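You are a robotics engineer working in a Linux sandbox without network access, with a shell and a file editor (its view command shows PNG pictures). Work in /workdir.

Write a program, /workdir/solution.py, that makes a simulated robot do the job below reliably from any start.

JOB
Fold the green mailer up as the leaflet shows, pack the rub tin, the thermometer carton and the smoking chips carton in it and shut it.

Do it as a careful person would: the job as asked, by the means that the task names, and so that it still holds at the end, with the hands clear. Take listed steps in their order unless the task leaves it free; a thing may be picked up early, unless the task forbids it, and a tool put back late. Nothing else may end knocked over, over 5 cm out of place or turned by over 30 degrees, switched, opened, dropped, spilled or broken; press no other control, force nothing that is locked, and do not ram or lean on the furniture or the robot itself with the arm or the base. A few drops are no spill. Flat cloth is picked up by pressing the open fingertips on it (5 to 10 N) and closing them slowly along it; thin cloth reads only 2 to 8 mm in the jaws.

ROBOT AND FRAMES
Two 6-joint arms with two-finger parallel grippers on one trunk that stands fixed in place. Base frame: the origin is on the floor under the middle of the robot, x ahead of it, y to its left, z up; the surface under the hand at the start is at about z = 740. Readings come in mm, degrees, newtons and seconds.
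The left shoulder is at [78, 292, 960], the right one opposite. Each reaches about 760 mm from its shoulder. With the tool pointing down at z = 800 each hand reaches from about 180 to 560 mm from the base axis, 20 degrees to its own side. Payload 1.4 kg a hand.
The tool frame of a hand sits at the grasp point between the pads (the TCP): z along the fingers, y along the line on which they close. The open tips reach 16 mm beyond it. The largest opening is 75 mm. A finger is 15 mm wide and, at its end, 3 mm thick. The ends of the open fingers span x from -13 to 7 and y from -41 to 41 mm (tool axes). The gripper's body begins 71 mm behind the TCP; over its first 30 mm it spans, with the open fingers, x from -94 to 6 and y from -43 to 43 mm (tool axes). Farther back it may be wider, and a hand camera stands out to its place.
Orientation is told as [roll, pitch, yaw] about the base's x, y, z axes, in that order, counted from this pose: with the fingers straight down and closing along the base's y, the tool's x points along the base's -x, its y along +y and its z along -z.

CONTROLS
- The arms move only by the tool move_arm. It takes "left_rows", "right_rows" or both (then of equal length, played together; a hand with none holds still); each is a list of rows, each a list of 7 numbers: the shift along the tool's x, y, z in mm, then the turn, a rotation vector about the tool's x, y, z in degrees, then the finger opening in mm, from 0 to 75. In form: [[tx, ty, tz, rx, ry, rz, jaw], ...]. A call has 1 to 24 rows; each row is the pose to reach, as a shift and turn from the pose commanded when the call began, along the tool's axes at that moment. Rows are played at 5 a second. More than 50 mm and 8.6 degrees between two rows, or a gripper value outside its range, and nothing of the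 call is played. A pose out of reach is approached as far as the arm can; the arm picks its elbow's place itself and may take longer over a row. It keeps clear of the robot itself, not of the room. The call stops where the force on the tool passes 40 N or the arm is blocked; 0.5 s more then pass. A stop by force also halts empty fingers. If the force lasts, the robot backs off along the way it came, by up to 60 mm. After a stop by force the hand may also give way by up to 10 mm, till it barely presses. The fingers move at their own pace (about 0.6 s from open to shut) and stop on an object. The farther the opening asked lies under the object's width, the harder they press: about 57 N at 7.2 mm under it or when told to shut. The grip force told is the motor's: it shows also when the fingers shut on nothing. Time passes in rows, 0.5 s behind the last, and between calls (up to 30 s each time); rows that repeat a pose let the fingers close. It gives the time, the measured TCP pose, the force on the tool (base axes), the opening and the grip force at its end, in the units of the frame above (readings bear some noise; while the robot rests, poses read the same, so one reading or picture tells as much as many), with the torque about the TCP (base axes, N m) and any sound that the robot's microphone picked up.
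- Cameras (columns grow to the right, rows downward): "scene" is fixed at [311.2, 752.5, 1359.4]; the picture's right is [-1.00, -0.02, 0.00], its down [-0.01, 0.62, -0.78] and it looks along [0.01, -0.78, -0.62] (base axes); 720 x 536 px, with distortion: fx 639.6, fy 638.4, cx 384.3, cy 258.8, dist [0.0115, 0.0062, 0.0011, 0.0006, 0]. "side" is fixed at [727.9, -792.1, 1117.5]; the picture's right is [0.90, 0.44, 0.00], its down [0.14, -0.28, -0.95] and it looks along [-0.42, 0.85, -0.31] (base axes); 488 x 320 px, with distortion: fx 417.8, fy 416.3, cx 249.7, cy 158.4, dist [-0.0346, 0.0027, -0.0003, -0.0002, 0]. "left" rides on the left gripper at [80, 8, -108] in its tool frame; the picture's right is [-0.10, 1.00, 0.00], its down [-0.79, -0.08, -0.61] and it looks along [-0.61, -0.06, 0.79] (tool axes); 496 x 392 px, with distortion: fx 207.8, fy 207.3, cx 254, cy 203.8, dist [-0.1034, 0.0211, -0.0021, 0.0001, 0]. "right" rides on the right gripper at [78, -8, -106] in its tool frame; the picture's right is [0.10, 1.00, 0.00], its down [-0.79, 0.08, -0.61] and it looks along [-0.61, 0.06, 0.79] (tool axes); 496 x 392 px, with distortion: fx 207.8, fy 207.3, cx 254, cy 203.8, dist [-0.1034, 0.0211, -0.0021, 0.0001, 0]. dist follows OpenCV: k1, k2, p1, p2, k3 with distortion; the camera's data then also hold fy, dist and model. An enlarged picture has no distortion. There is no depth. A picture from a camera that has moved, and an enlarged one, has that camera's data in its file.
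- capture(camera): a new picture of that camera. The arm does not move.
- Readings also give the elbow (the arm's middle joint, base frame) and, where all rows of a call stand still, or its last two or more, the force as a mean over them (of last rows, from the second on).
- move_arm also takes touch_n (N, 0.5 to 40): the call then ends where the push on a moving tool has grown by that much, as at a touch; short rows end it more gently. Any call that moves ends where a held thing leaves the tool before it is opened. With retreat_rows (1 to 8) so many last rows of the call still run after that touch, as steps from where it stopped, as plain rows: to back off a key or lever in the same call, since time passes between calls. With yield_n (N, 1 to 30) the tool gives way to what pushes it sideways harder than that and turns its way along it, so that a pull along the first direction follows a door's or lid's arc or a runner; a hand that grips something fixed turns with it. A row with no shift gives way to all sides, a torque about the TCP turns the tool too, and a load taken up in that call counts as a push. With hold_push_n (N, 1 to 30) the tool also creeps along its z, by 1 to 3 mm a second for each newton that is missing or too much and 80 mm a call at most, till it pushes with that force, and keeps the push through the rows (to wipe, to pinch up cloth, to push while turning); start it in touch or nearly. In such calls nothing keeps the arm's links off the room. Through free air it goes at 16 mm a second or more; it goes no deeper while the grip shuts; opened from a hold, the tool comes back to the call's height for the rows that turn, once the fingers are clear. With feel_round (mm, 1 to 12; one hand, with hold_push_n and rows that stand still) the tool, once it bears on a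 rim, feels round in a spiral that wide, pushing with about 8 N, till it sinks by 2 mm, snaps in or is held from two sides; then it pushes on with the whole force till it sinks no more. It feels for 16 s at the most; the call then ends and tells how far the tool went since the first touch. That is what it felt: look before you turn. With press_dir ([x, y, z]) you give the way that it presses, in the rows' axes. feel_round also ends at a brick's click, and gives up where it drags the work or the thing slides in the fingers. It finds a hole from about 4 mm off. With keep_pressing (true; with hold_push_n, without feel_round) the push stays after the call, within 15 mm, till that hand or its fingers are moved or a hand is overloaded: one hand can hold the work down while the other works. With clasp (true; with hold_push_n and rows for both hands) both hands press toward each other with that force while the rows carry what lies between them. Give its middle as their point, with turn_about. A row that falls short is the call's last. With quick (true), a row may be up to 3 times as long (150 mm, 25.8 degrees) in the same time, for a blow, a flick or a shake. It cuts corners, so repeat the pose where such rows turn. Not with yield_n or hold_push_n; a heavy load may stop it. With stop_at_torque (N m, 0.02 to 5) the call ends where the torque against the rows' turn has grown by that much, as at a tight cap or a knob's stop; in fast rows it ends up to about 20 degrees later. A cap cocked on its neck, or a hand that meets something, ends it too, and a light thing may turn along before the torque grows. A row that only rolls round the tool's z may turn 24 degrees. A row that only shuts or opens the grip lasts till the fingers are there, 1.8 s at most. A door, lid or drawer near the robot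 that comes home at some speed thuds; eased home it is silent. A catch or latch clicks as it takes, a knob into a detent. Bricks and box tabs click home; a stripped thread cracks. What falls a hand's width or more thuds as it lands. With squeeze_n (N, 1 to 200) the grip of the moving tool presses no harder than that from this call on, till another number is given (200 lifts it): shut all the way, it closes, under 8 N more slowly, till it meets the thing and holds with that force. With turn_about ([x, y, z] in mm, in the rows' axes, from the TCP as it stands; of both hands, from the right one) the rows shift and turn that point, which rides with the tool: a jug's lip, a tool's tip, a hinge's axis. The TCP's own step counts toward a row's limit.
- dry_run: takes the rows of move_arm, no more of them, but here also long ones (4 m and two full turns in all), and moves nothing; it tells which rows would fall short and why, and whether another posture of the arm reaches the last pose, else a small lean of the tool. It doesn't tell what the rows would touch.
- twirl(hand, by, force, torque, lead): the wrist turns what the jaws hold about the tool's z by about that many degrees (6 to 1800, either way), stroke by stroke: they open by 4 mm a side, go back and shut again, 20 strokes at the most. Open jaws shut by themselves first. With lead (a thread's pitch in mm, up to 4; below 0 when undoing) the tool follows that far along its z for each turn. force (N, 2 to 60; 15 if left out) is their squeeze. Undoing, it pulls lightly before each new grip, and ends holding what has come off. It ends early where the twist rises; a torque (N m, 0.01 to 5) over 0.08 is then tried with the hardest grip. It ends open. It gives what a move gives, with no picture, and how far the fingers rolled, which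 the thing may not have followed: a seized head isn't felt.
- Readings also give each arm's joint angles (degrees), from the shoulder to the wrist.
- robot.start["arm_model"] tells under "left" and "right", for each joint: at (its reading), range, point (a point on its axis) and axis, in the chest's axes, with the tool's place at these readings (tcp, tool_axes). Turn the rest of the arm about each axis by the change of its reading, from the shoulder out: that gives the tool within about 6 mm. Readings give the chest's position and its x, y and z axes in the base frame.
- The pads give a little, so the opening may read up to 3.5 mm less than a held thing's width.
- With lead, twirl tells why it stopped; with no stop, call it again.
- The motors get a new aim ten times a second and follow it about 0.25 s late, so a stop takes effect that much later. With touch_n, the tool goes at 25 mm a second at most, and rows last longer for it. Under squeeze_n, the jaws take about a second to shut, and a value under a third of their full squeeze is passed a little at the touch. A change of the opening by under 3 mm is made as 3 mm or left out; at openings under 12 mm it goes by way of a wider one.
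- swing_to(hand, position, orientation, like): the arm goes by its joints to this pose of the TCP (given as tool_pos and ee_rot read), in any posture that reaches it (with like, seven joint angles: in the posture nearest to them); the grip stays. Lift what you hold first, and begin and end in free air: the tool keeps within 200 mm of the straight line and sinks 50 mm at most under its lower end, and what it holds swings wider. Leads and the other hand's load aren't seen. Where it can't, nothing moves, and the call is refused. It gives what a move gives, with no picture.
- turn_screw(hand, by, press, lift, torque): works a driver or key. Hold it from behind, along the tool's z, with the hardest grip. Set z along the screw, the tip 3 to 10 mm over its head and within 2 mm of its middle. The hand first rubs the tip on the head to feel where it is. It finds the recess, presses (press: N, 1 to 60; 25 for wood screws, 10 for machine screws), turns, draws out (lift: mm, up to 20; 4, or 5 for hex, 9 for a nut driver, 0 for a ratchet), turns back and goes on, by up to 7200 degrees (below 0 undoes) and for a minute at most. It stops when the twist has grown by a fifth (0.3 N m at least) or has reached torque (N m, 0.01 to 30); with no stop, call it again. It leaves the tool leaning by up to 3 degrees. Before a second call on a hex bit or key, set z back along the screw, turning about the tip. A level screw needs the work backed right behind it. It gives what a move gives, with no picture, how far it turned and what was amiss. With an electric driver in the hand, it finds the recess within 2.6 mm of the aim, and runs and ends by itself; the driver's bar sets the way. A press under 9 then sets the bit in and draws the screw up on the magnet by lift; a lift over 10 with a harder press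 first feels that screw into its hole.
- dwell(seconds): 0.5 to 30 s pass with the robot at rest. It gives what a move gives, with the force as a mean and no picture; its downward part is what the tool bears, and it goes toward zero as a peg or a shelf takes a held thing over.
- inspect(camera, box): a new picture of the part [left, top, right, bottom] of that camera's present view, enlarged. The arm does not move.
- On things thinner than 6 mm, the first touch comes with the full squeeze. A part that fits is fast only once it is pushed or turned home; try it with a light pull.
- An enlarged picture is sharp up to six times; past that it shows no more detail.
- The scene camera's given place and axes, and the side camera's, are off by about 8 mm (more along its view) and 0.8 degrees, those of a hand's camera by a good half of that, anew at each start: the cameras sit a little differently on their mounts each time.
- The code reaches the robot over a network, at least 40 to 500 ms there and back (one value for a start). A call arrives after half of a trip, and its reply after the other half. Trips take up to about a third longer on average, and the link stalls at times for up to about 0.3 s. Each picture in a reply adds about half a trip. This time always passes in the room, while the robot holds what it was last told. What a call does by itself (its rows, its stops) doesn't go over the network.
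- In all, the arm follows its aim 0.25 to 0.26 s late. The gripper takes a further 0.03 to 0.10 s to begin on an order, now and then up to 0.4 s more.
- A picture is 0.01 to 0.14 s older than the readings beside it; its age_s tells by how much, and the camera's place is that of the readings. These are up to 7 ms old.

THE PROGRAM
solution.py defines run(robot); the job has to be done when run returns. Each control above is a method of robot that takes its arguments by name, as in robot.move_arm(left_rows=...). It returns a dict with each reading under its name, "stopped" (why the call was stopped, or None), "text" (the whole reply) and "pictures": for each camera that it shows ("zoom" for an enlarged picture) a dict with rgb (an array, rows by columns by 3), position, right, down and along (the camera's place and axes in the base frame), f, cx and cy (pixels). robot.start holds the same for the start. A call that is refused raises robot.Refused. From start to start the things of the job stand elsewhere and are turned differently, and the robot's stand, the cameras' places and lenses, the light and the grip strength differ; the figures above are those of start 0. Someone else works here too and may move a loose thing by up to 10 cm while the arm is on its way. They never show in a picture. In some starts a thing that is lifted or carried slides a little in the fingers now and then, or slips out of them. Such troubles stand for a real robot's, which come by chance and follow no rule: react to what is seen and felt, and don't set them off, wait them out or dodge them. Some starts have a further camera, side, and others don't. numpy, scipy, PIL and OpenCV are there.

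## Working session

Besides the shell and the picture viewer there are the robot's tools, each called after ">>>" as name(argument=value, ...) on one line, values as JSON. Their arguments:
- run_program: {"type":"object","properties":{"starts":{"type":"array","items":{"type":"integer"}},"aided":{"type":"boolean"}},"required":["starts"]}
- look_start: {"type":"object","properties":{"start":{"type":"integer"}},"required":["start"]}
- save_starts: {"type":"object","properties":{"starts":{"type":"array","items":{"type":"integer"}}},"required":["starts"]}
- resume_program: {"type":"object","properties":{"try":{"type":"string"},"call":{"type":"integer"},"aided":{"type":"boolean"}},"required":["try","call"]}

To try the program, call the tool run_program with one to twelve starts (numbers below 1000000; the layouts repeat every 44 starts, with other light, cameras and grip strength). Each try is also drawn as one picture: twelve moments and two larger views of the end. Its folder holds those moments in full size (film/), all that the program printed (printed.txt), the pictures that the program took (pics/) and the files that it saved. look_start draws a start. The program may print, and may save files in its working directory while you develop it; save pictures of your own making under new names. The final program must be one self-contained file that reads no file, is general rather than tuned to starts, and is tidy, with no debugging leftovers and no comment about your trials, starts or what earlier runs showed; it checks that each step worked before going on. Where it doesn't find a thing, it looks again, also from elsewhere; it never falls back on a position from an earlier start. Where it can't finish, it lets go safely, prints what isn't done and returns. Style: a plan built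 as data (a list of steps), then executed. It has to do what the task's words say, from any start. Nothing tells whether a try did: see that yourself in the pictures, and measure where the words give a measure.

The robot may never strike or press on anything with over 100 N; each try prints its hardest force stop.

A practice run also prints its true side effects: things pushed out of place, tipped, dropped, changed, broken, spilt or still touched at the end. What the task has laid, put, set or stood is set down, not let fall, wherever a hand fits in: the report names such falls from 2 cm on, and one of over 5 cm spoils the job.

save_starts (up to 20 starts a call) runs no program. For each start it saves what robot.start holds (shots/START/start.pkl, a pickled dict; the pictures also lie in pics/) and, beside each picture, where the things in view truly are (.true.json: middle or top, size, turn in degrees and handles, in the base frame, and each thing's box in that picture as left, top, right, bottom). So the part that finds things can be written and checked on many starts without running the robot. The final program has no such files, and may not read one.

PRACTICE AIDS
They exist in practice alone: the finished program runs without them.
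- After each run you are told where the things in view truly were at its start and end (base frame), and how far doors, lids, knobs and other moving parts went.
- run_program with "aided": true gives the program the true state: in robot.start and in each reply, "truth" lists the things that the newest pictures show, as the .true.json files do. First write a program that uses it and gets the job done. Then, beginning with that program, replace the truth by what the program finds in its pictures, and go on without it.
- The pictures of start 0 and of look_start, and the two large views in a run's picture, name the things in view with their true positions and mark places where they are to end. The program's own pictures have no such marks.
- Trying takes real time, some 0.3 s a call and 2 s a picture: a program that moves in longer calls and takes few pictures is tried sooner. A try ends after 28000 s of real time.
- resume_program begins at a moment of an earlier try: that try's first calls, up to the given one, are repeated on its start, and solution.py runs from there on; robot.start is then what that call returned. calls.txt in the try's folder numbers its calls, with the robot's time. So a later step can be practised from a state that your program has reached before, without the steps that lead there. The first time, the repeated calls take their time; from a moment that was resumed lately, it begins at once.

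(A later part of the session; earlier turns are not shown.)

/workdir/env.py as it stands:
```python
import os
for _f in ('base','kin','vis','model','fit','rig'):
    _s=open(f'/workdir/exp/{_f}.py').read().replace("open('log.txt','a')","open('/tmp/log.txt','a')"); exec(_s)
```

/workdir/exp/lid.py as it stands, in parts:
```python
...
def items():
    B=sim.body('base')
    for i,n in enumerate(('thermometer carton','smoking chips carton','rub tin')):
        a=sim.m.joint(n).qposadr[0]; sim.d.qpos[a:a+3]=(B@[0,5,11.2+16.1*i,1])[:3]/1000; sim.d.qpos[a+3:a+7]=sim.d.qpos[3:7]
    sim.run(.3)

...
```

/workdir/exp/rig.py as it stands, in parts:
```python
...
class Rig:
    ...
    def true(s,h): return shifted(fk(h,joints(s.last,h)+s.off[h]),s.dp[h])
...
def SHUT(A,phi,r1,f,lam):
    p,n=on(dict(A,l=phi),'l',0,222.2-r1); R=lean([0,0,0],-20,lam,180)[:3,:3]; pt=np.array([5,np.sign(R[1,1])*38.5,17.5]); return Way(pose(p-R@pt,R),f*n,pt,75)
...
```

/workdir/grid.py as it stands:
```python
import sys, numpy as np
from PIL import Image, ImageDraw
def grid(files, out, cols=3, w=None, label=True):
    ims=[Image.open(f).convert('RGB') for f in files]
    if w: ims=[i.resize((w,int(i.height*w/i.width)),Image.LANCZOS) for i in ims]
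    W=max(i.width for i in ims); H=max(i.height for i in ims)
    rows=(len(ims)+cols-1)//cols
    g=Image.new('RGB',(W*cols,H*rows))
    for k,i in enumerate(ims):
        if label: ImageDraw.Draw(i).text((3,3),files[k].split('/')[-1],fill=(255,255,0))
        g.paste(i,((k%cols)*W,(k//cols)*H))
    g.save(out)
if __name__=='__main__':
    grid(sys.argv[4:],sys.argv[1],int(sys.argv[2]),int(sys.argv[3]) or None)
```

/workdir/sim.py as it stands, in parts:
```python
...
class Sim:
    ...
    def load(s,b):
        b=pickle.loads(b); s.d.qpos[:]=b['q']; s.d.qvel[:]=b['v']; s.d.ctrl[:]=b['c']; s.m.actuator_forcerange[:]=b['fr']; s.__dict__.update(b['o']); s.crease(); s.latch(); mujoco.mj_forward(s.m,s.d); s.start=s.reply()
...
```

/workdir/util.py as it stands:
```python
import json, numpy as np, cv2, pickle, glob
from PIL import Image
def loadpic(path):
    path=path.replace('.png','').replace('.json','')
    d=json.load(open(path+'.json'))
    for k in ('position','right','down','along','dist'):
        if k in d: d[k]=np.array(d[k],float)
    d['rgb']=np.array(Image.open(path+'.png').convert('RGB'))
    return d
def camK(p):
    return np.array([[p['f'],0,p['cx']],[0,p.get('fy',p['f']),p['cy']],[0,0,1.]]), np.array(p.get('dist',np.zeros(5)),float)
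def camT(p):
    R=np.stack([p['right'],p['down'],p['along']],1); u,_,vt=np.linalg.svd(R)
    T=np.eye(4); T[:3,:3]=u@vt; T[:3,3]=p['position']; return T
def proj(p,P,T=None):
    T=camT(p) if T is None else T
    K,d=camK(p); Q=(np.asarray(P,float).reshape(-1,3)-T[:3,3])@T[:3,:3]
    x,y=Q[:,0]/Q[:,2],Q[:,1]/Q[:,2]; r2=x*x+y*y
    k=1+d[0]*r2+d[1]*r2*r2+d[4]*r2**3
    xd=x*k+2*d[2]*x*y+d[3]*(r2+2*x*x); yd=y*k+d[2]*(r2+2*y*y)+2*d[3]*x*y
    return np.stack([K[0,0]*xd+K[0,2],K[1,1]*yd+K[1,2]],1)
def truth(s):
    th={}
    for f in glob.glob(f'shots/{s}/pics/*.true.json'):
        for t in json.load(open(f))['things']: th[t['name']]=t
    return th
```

```bash
cd /workdir
ls shots/0 shots/0/pics; python3 -c "
import json
d=json.load(open('shots/0/pics/000_scene.true.json')); 
for t in d['things']:
    if 'now' not in t: print(t)
print([k for k in d])
"; cat mock.py; cat loc.py; wc -l sim.py; ls src; python3 grid.py v/g.png 3 620 shots/{0,3,20,23,9,13}/pics/000_scene.png
```

```text
shots/0:
pics
start.pkl

shots/0/pics:
000_left.json
000_left.png
000_left.true.json
000_right.json
000_right.png
000_right.true.json
000_scene.json
000_scene.png
000_scene.true.json
000_side.json
000_side.png
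000_side.true.json
{'name': 'green mailer', 'centre': [237.0, -20.0, 741.0], 'size': [186.0, 103.0, 3.0], 'yaw': -95.0, 'tilt': 0, 'foot_top_z': [740.0, 743.0], 'box': [406, 224, 480, 304]}
{'name': 'rub tin', 'centre': [345.0, 331.0, 748.0], 'size': [95.0, 56.0, 16.0], 'yaw': 16.0, 'tilt': 0, 'foot_top_z': [740.0, 756.0], 'box': [316, 422, 412, 489]}
{'name': 'green mailer inside', 'top': [241.0, -20.0, 743.0], 'size': [142.0, 76.0], 'yaw': -95.0}
{'name': 'thermometer carton', 'centre': [254.0, -349.0, 748.0], 'size': [125.0, 42.0, 16.0], 'yaw': 124.0, 'tilt': 0, 'foot_top_z': [740.0, 756.0], 'box': [435, 150, 456, 174]}
{'name': 'smoking chips carton', 'centre': [482.0, 179.0, 748.0], 'size': [105.0, 54.0, 16.0], 'yaw': 145.0, 'tilt': 0, 'foot_top_z': [740.0, 756.0], 'box': [218, 319, 307, 386]}
['time_s', 'things']
# dry check of solution.py with an ideal arm: reports IK/limit/row errors only
import sys,numpy as np,os
os.chdir('/tmp'); open('log.txt','w').close()
exec(open('/workdir/solution.py').read())
class Mock:
    def __init__(s):
        s.T={h:np.array(STATE['cmd'][h]) for h in SG}; s.w=dict(STATE['jaw']); s.t=0; s.start=s.rep(); s.m=99
    def rep(s):
        r={'stopped':None,'text':'','time':s.t,'truth':[]}
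        for h in SG:
            e=Rot.from_matrix(s.T[h][:3,:3]@R0.T).as_euler('xyz',degrees=True); q=ik(h,s.T[h])
            r.update({h+'_tool_pos':s.T[h][:3,3],h+'_ee_rot':e,h+'_width':s.w[h],h+'_wrist_force':[0,0,0],h+'_gripper_force':0,h+'_joint angles':np.insert(q,2,0)})
        return r
    def move_arm(s,**k):
        for h in SG:
            A=s.T[h]; q0=ik(h,A)
            for row in k.get(h+'_rows',[]):
                T=A@twist(np.array(row[:6])); q=ik(h,T)
                if margin(h,T)<1: print('BAD',h,T[:3,3],q)
                elif np.abs(q-q0).max()>25: print('JUMP',h,T[:3,3],q0,q)
                s.T[h]=T; s.w[h]=row[6]; q0=q if q is not None else q0
        return s.rep()
    def capture(s,**k): return s.rep()
    inspect=dwell=capture
def fix(*a,**k): pass
Rig.look=lambda *a,**k: None
run(Mock()); print('mock ok')
# usage: loc.py START exp/eN.py [key=value...]   START = real state file (flat blank) or loc/NAME snapshot
import sys,time,re; from sim import *
def setup(start,exp,seed=None,quiet=False,**P):
    G={}; os.chdir('/workdir/loc')
    for f in ('base','kin','vis','model','fit','rig'): exec(compile(open(f'/workdir/exp/{f}.py').read(),f,'exec'),G)
    if start.endswith('.state'):
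        exec(open('/workdir/'+start).read(),G); st=G['STATE']; sim=Sim({h:np.array(v) for h,v in st['off'].items()},**P); B=np.array(st['B']); B[2,3]=740; sim.place(B,st.get('A',{}),st['cmd'],st['jaw'])
    elif start.startswith('new:'):
        A=eval('dict('+start[4:]+')'); B=pose([A.pop('x',392),A.pop('y',5),740],rot('z',A.pop('yaw',-90))); cmd={h:G['hand']([330,230*SG[h],900],0,10,-20*SG[h]) for h in SG}; jaw={h:0. for h in SG}
        G['STATE']=dict(B=B,A={k:np.ravel(v)[0] for k,v in A.items()},cmd=cmd,jaw=jaw,off={h:np.zeros(6) for h in SG}); sim=Sim(**P); sim.place(B,A,cmd,jaw); sim.run(1.); sim.touched()
    else:
        G['STATE'],b=pickle.load(open(f'/workdir/loc/{start}.pkl','rb')); sim=Sim(**P); sim.load(b)
    rng=np.random.default_rng(seed); noise=0 if seed is None else 1; sim.lines=[]
    def log(*a):
        l=re.sub(r'\[ +','[',re.sub(r'(?<=\S)  +',' ',' '.join(map(str,a))))
        if l.startswith((' exact','  exact','  press')): return
        c=sim.touched(G.get('MUTE','^$')); l+=(' {'+c+'}' if c else ''); sim.lines.append(l)
        if not quiet: print(l)
    def look(s,*cams,pt=None,slack=None,**free):
        B=sim.body('base'); s.B=pose([*(B[:2,3]+noise*rng.normal(size=2)*1.2),740],rot('z',np.degrees(np.arctan2(B[1,0],B[0,0]))+noise*rng.normal()*.5)); A=sim.angles()
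        s.A.update({n:A[n]+noise*rng.normal()*1.5 for n in free}); s.last=sim.reply()
    def save(s,name):
        st={k:({h:np.array(x).tolist() for h,x in v.items()} if isinstance(v,dict) else v.tolist()) for k,v in s.__dict__.items() if k in('off','X','B','cmd','jaw','dp','A','TA')}
        if seed is None: pickle.dump((st,sim.dump()),open(f'/workdir/loc/{name}.pkl','wb'))
        log('SAVED',name,round(sim.d.time),s.ang())
    shown={}
    def ang(s,cam=None):
        A=sim.angles(); B=sim.body('base'); A.update(x=B[0,3],y=B[1,3],yaw=np.degrees(np.arctan2(B[1,0],B[0,0])),tilt=np.degrees(np.arccos(min(1,B[2,2]))))
        o=[n for n in A if abs(A[n]-shown.get(n,0))>1.5]; shown.update({n:A[n] for n in o}); return ' '.join(f'{n}={A[n]:.0f}' for n in o)
    G['Rig'].ang=ang
    G['STATE']['dp']={h:[0,0,0] for h in SG}; G['log']=log; G['Rig'].look=look; G['Rig'].save=save; G['Rig'].pic=lambda s,*a,**k: None if quiet else sim.view(*a,**k); G['sim']=sim
    exec(compile(open('/workdir/'+exp).read(),exp,'exec'),G); return sim,G
if __name__=='__main__':
    sim,G=setup(sys.argv[1],sys.argv[2],**{a.split('=')[0]:eval(a.split('=')[1]) for a in sys.argv[3:]}); t=time.time()
    try: G['run'](sim)
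    except RuntimeError as e: print('ERR',e)
    print('real',round(time.time()-t),'sim',round(sim.d.time))
    if sim.film: sim.sheet()
148 sim.py
```

View /workdir/v/g.png

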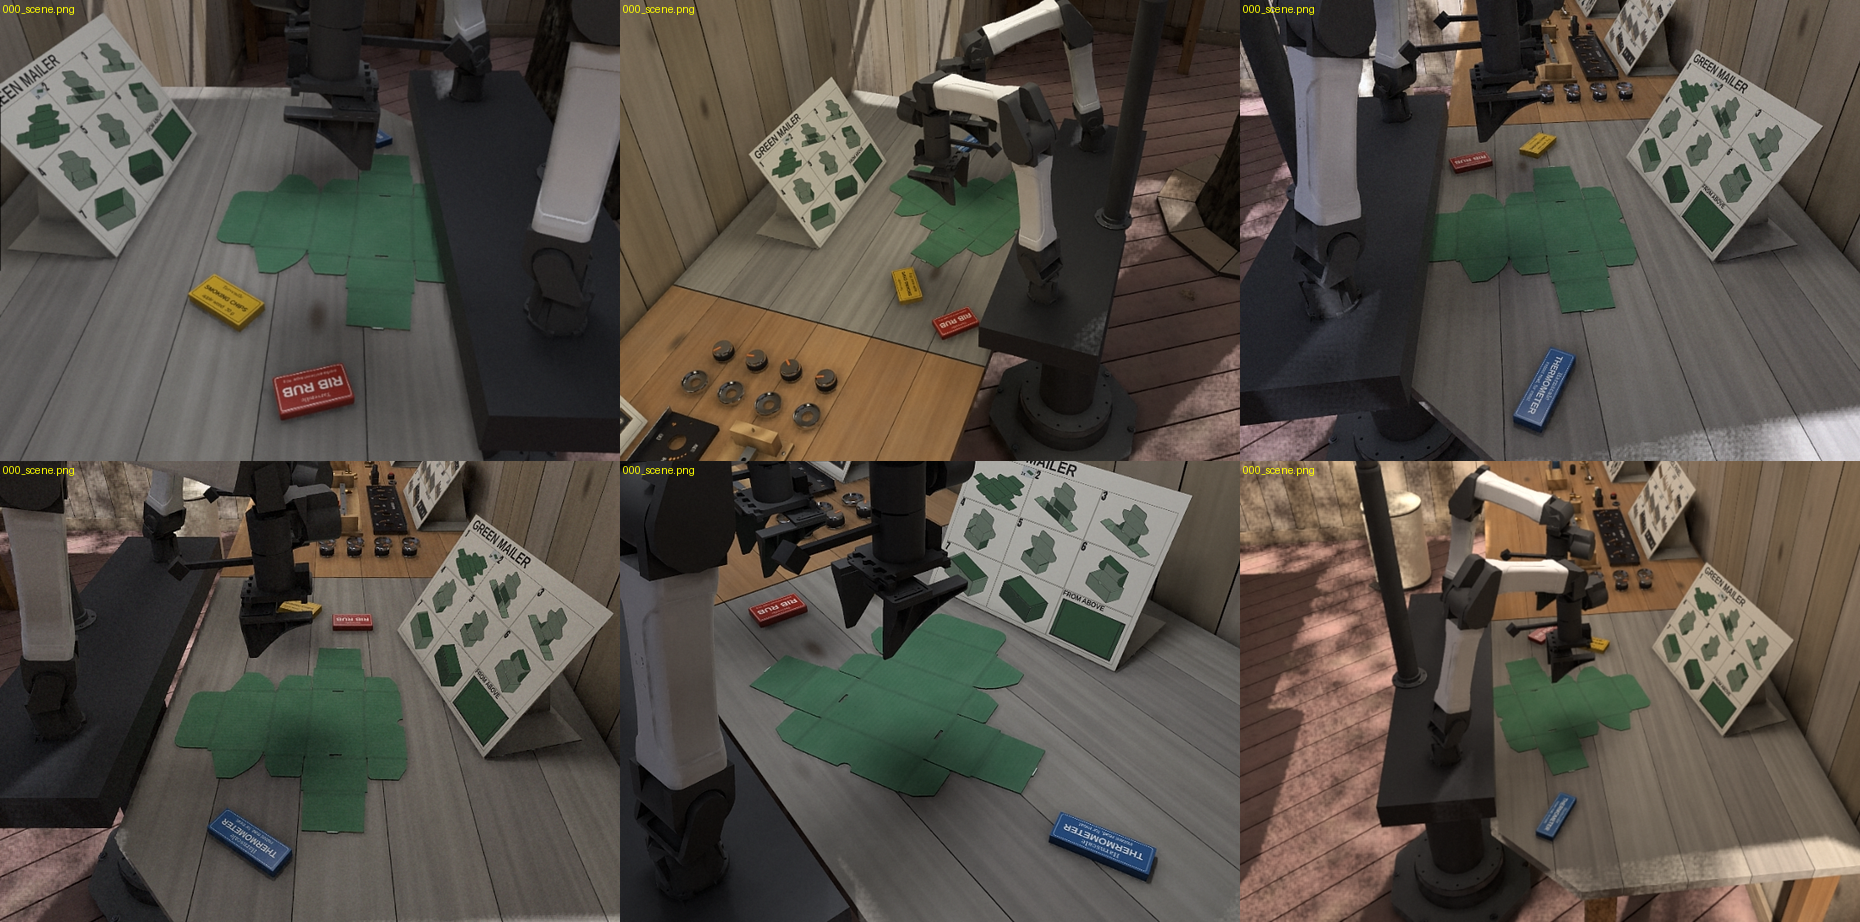

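```bash
cd /workdir && cat topview.py; python3 - <<'E'
from util import *
for s in range(44):
    t=truth(s); m=t['green mailer']; f=lambda n: (f"{t[n]['centre'][0]:4.0f},{t[n]['centre'][1]:5.0f},{t[n]['yaw']:4.0f}" if n in t else '-')
    p=loadpic(f'shots/{s}/pics/000_scene')
    print(s,f('green mailer'),'|',f('thermometer carton'),'|',f('smoking chips carton'),'|',f('rub tin'),'| cam',p['position'].round().astype(int),int(p['f']),p['rgb'].shape[:2])
E
```

```text
import numpy as np,cv2,pickle,json,sys,glob
exec(open('exp/base.py').read()); exec(open('exp/vis.py').read())
def top(s,res=3.0):
    st=pickle.load(open(f'shots/{s}/start.pkl','rb'))
    xs=np.arange(950,50,-res); ys=np.arange(560,-560,-res); Y,X=np.meshgrid(ys,xs); P=np.stack([X,Y,np.full_like(X,740)],-1).reshape(-1,3)
    out=np.zeros(X.shape+(3,),np.uint8)
    for c in ('side','left','right','scene'):
        if c not in st['pictures'] or (c!='scene' and c!='side'): continue
        p=st['pictures'][c]; T=camT(p); uv=project(p,T,P).astype(np.float32).reshape(X.shape+(2,)); H,W=p['rgb'].shape[:2]
        im=cv2.remap(p['rgb'],uv[...,0],uv[...,1],cv2.INTER_LINEAR); ok=(uv[...,0]>0)&(uv[...,0]<W-1)&(uv[...,1]>0)&(uv[...,1]<H-1)
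        im=np.clip(im*(110/np.median(p['rgb'])),0,255).astype(np.uint8); out[ok]=im[ok]
    px=lambda q: np.int32(np.stack([(560-q[:,1])/res,(950-q[:,0])/res],1))
    th={}
    for f in glob.glob(f'shots/{s}/pics/*.true.json'):
        for t in json.load(open(f))['things']: th[t['name']]=t
    m=th['green mailer']; R=rot('z',m['yaw'])[:2,:2]
    cv2.polylines(out,[px(OUT@R.T+m['centre'][:2])],True,(0,255,0),1)
    cv2.polylines(out,[px(OUT@rot('z',-90)[:2,:2].T+[370,0])],True,(255,0,255),1)
    for n,t in th.items():
        if 'mailer' in n: continue
        a,b=t['size'][:2]; cv2.polylines(out,[px(np.array([[a,b],[-a,b],[-a,-b],[a,-b]])/2@rot('z',t['yaw'])[:2,:2].T+t['centre'][:2])],True,(255,255,0),1)
    cv2.putText(out,str(s),(3,18),0,.7,(255,255,255),2)
    return out[...,::-1]
if __name__=='__main__':
    for k in range(3):
        ims=[top(s) for s in range(16*k,16*k+16)]
        cv2.imwrite(f'v/top{k}.png',np.vstack([np.hstack(ims[4*i:4*i+4]) for i in range(4 if k<2 else 3)]))
0  237,  -20, -95 |  254, -349, 124 |  482,  179, 145 |  345,  331,  16 | cam [ 311  752 1359] 639 (536, 720)
1  424,  -62,-173 |  346, -357, -34 |  398,  368,  -2 |  533,  311, -34 | cam [ 146 -948 1658] 765 (536, 720)
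2  379, -186, -87 |  522, -478,-112 |  507,   61,-121 |  635,   91,  36 | cam [ 177  425 1668] 765 (536, 720)
3  305,  -57,-110 |  449, -352,-106 |  393,  271, -56 |  243,  347,  46 | cam [ -90 1300 1894] 765 (536, 720)
4  239,  -24, -92 |  484, -279,  84 |  312,  316, -81 |  479,  224, 147 | cam [ 434  638 1637] 765 (536, 720)
5  408,  -20,-106 |  567, -343, -48 |  638,  296,  67 |  326,  375,  74 | cam [  206 -1014  1686] 765 (536, 720)
6  299, -128,-100 |  543, -355,  59 |  447,  323,-173 |  225,  258, 180 | cam [ 205 -751 1496] 765 (536, 720)
7  278,  -39,-107 |  441, -298, -89 |  493,  213, 136 |  231,  351, 131 | cam [ 456  816 1492] 582 (536, 720)
8  340,   16, -67 |  501, -294, 119 |  465,  289, -63 |  262,  367, 133 | cam [ 380 -725 1414] 594 (536, 720)
9  403, -127, -66 |  482, -491, 115 |  588,  225,-146 |  395,  237, 178 | cam [  39 -758 1416] 737 (536, 720)
10  321,   66,-118 |  447, -229, -98 |  542,  378, -64 |  374,  375,-114 | cam [  53  747 1367] 704 (536, 720)
11  235,   30, -94 |  414, -285,  56 |  439,  199, 132 |  406,  345, -54 | cam [ 372 -812 1366] 718 (536, 720)
12  333,  211,-126 |  495, -204,-110 |  253,  457,  98 |  553,  440, 155 | cam [ 644 -343 1674] 491 (536, 720)
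13  292,  -29, -78 |  293, -405,-121 |  458,  258, 150 |  323,  328,  46 | cam [  230 -1381  1886] 765 (536, 720)
14  256, -102,-100 |  451, -384,-122 |  460,  131,-167 |  301,  252, -54 | cam [ 384  706 1461] 630 (536, 720)
15  332,  -63,-109 |  498, -313,  33 |  538,  327,  76 |  568,  188,  33 | cam [ 281 -900 1787] 765 (536, 720)
16  384,    6, -92 |  599, -280,  98 |  612,  310,-140 |  377,  312,  58 | cam [ 424 -743 1360] 611 (536, 720)
17  414,   46, -68 |  446, -291, 160 |  634,  373,-158 |  495,  419,-116 | cam [ 242  620 1650] 632 (536, 720)
18  239,   58, -84 |  470, -213,  42 |  456,  298, 151 |  320,  382, 100 | cam [ 399  873 1352] 573 (536, 720)
19  453,    9, -97 |  571, -244, 132 |  648,  390, -37 |  361,  364, -55 | cam [ 343 -637 1621] 659 (536, 720)
20  420,   -9,  91 |  340, -394,-120 |  392,  338,  57 |  220,  265,-161 | cam [ 309 -818 1358] 574 (536, 720)
21  467,   43,-144 |  528, -385, -49 |  547,  363,  16 |  479,  256,-142 | cam [ 425  618 1564] 649 (536, 720)
22  248, -113, -98 |  338, -496,  59 |  401,  115,  87 |  295,  186,-101 | cam [ 142  590 1336] 603 (536, 720)
23  471, -160,  88 |  344, -421, 145 |  377,  250, -25 |  510,  183,-180 | cam [ 455 -839 1354] 580 (536, 720)
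24  549, -114,  69 |  534, -365,-149 |  516,  309,  35 |  469,  206,   4 | cam [ 343 -771 1411] 624 (536, 720)
25  225, -120, -91 |  318, -462, 138 |  458,  130, 105 |  297,  227,-149 | cam [ 338 -851 1403] 586 (536, 720)
26  360,   74, -95 |  400, -317,  82 |  541,  381,  38 |  304,  475,-178 | cam [ -64  843 1396] 720 (536, 720)
27  400,    2,-159 |  260, -434,  19 |  393,  253, -48 |  242,  212,  71 | cam [ 184  549 1524] 624 (536, 720)
28  431,   -2,-108 |  608, -301,   2 |  489,  343, 128 |  330,  348,-103 | cam [ 148  670 1458] 575 (536, 720)
29  479,   -1,-139 |  437, -363, -20 |  571,  257, 162 |  391,  256,  47 | cam [   5 1292 1752] 765 (536, 720)
30  414,   30, -35 |  369, -343, -15 |  432,  364, 115 |  310,  347, -94 | cam [  186 -1042  1562] 765 (536, 720)
31  276,  -13,-113 |  375, -365,  55 |  459,  306, 128 |  302,  360, 153 | cam [ 236  624 1649] 657 (536, 720)
32  485,  -22,-145 |  559, -474, 129 |  484,  209,  44 |  300,  120,  48 | cam [  94  678 1834] 765 (536, 720)
33  307,   28, -63 |  453, -475, 173 |  508,  296, 130 |  325,  252,-161 | cam [  89 1013 1532] 765 (536, 720)
34  307,   73, -72 |  393, -285, 113 |  391,  424,-154 |  503,  293,  50 | cam [ 840  325 1621] 596 (536, 720)
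35  547, -136, 109 |  445, -385, -22 |  404,  158, 112 |  639,  146,  28 | cam [ 185  557 1578] 533 (536, 720)
36  415,  -57,-122 |  544, -376, -19 |  384,  296,  98 |  372,  167,   9 | cam [ 479 -814 1381] 645 (536, 720)
37  407,  -64,-104 |  591, -482, 105 |  602,  124, 122 |  506,  282, 101 | cam [ 199  680 1989] 751 (536, 720)
38  402, -108, -91 |  522, -451,  39 |  603,  112,  31 |  432,  202,-108 | cam [ 461  510 1694] 750 (536, 720)
39  298,  -99, -70 |  269, -343, -88 |  348,  167, -97 |  203,  327,-116 | cam [  82  735 1440] 687 (536, 720)
40  295,  -52, -71 |  339, -403, -13 |  562,  216,-128 |  358,  272, 148 | cam [ 376 -814 1337] 577 (536, 720)
41  397,  -29,-113 |  469, -393, 137 |  480,  288,  80 |  361,  362, 136 | cam [-115 1209 1933] 765 (536, 720)
42  370,   84, -69 |  439, -332,  -8 |  560,  301,  44 |  405,  456, 137 | cam [ 515  881 1495] 614 (536, 720)
43  275,   15,-118 |  379, -288, -85 |  442,  333,   3 |  223,  328, 130 | cam [ 122 -726 1430] 659 (536, 720)
```

```bash
cd /workdir && python3 grid.py v/g.png 4 480 shots/{0,20,12,34}/pics/000_{left,right}.png && python3 - <<'E'
exec(open('/workdir/env.py').read())
from util import loadpic,truth
import collections
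acc=collections.defaultdict(list)
for s in range(48):
    t=truth(s)
    for c in ('scene','side','left','right'):
        p=loadpic(f'shots/{s}/pics/000_{c}'); tj={x['name']:x for x in json.load(open(f'shots/{s}/pics/000_{c}.true.json'))['things']}
        for n in ('rub tin','thermometer carton','smoking chips carton'):
            if n in tj and 'box' in tj[n]:
                l,tp,r,b=tj[n]['box']; w,h=r-l,b-tp
                if w*h<600 or min(l,tp)<2: continue
                px=p['rgb'][tp+h//3:b-h//3,l+w//3:r-w//3].reshape(-1,3).astype(float); 
                sat=(px.max(1)-px.min(1))/(px.max(1)+15); k=np.argsort(sat)[int(.7*len(sat))]
                acc[n].append((sat[k],s,c,px[k].astype(int).tolist()))
for n,v in acc.items():
    v.sort(); print(n,len(v)); print('  ',[(round(a,2),*b) for a,*b in v[:9]]); print('  med',v[len(v)//2],'max',v[-1])
    hs=[cv2.cvtColor(np.uint8([[x[3]]]),cv2.COLOR_RGB2HSV_FULL)[0,0,0]*360/256 for x in v if x[0]>.3]; hs=(np.array(hs)+60)%360-60; print('  hue',np.percentile(hs,[0,5,50,95,100]))
E
```

```text
Traceback (most recent call last):
  File "<stdin>", line 8, in <module>
NameError: name 'json' is not defined. Did you forget to import 'json'?
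```

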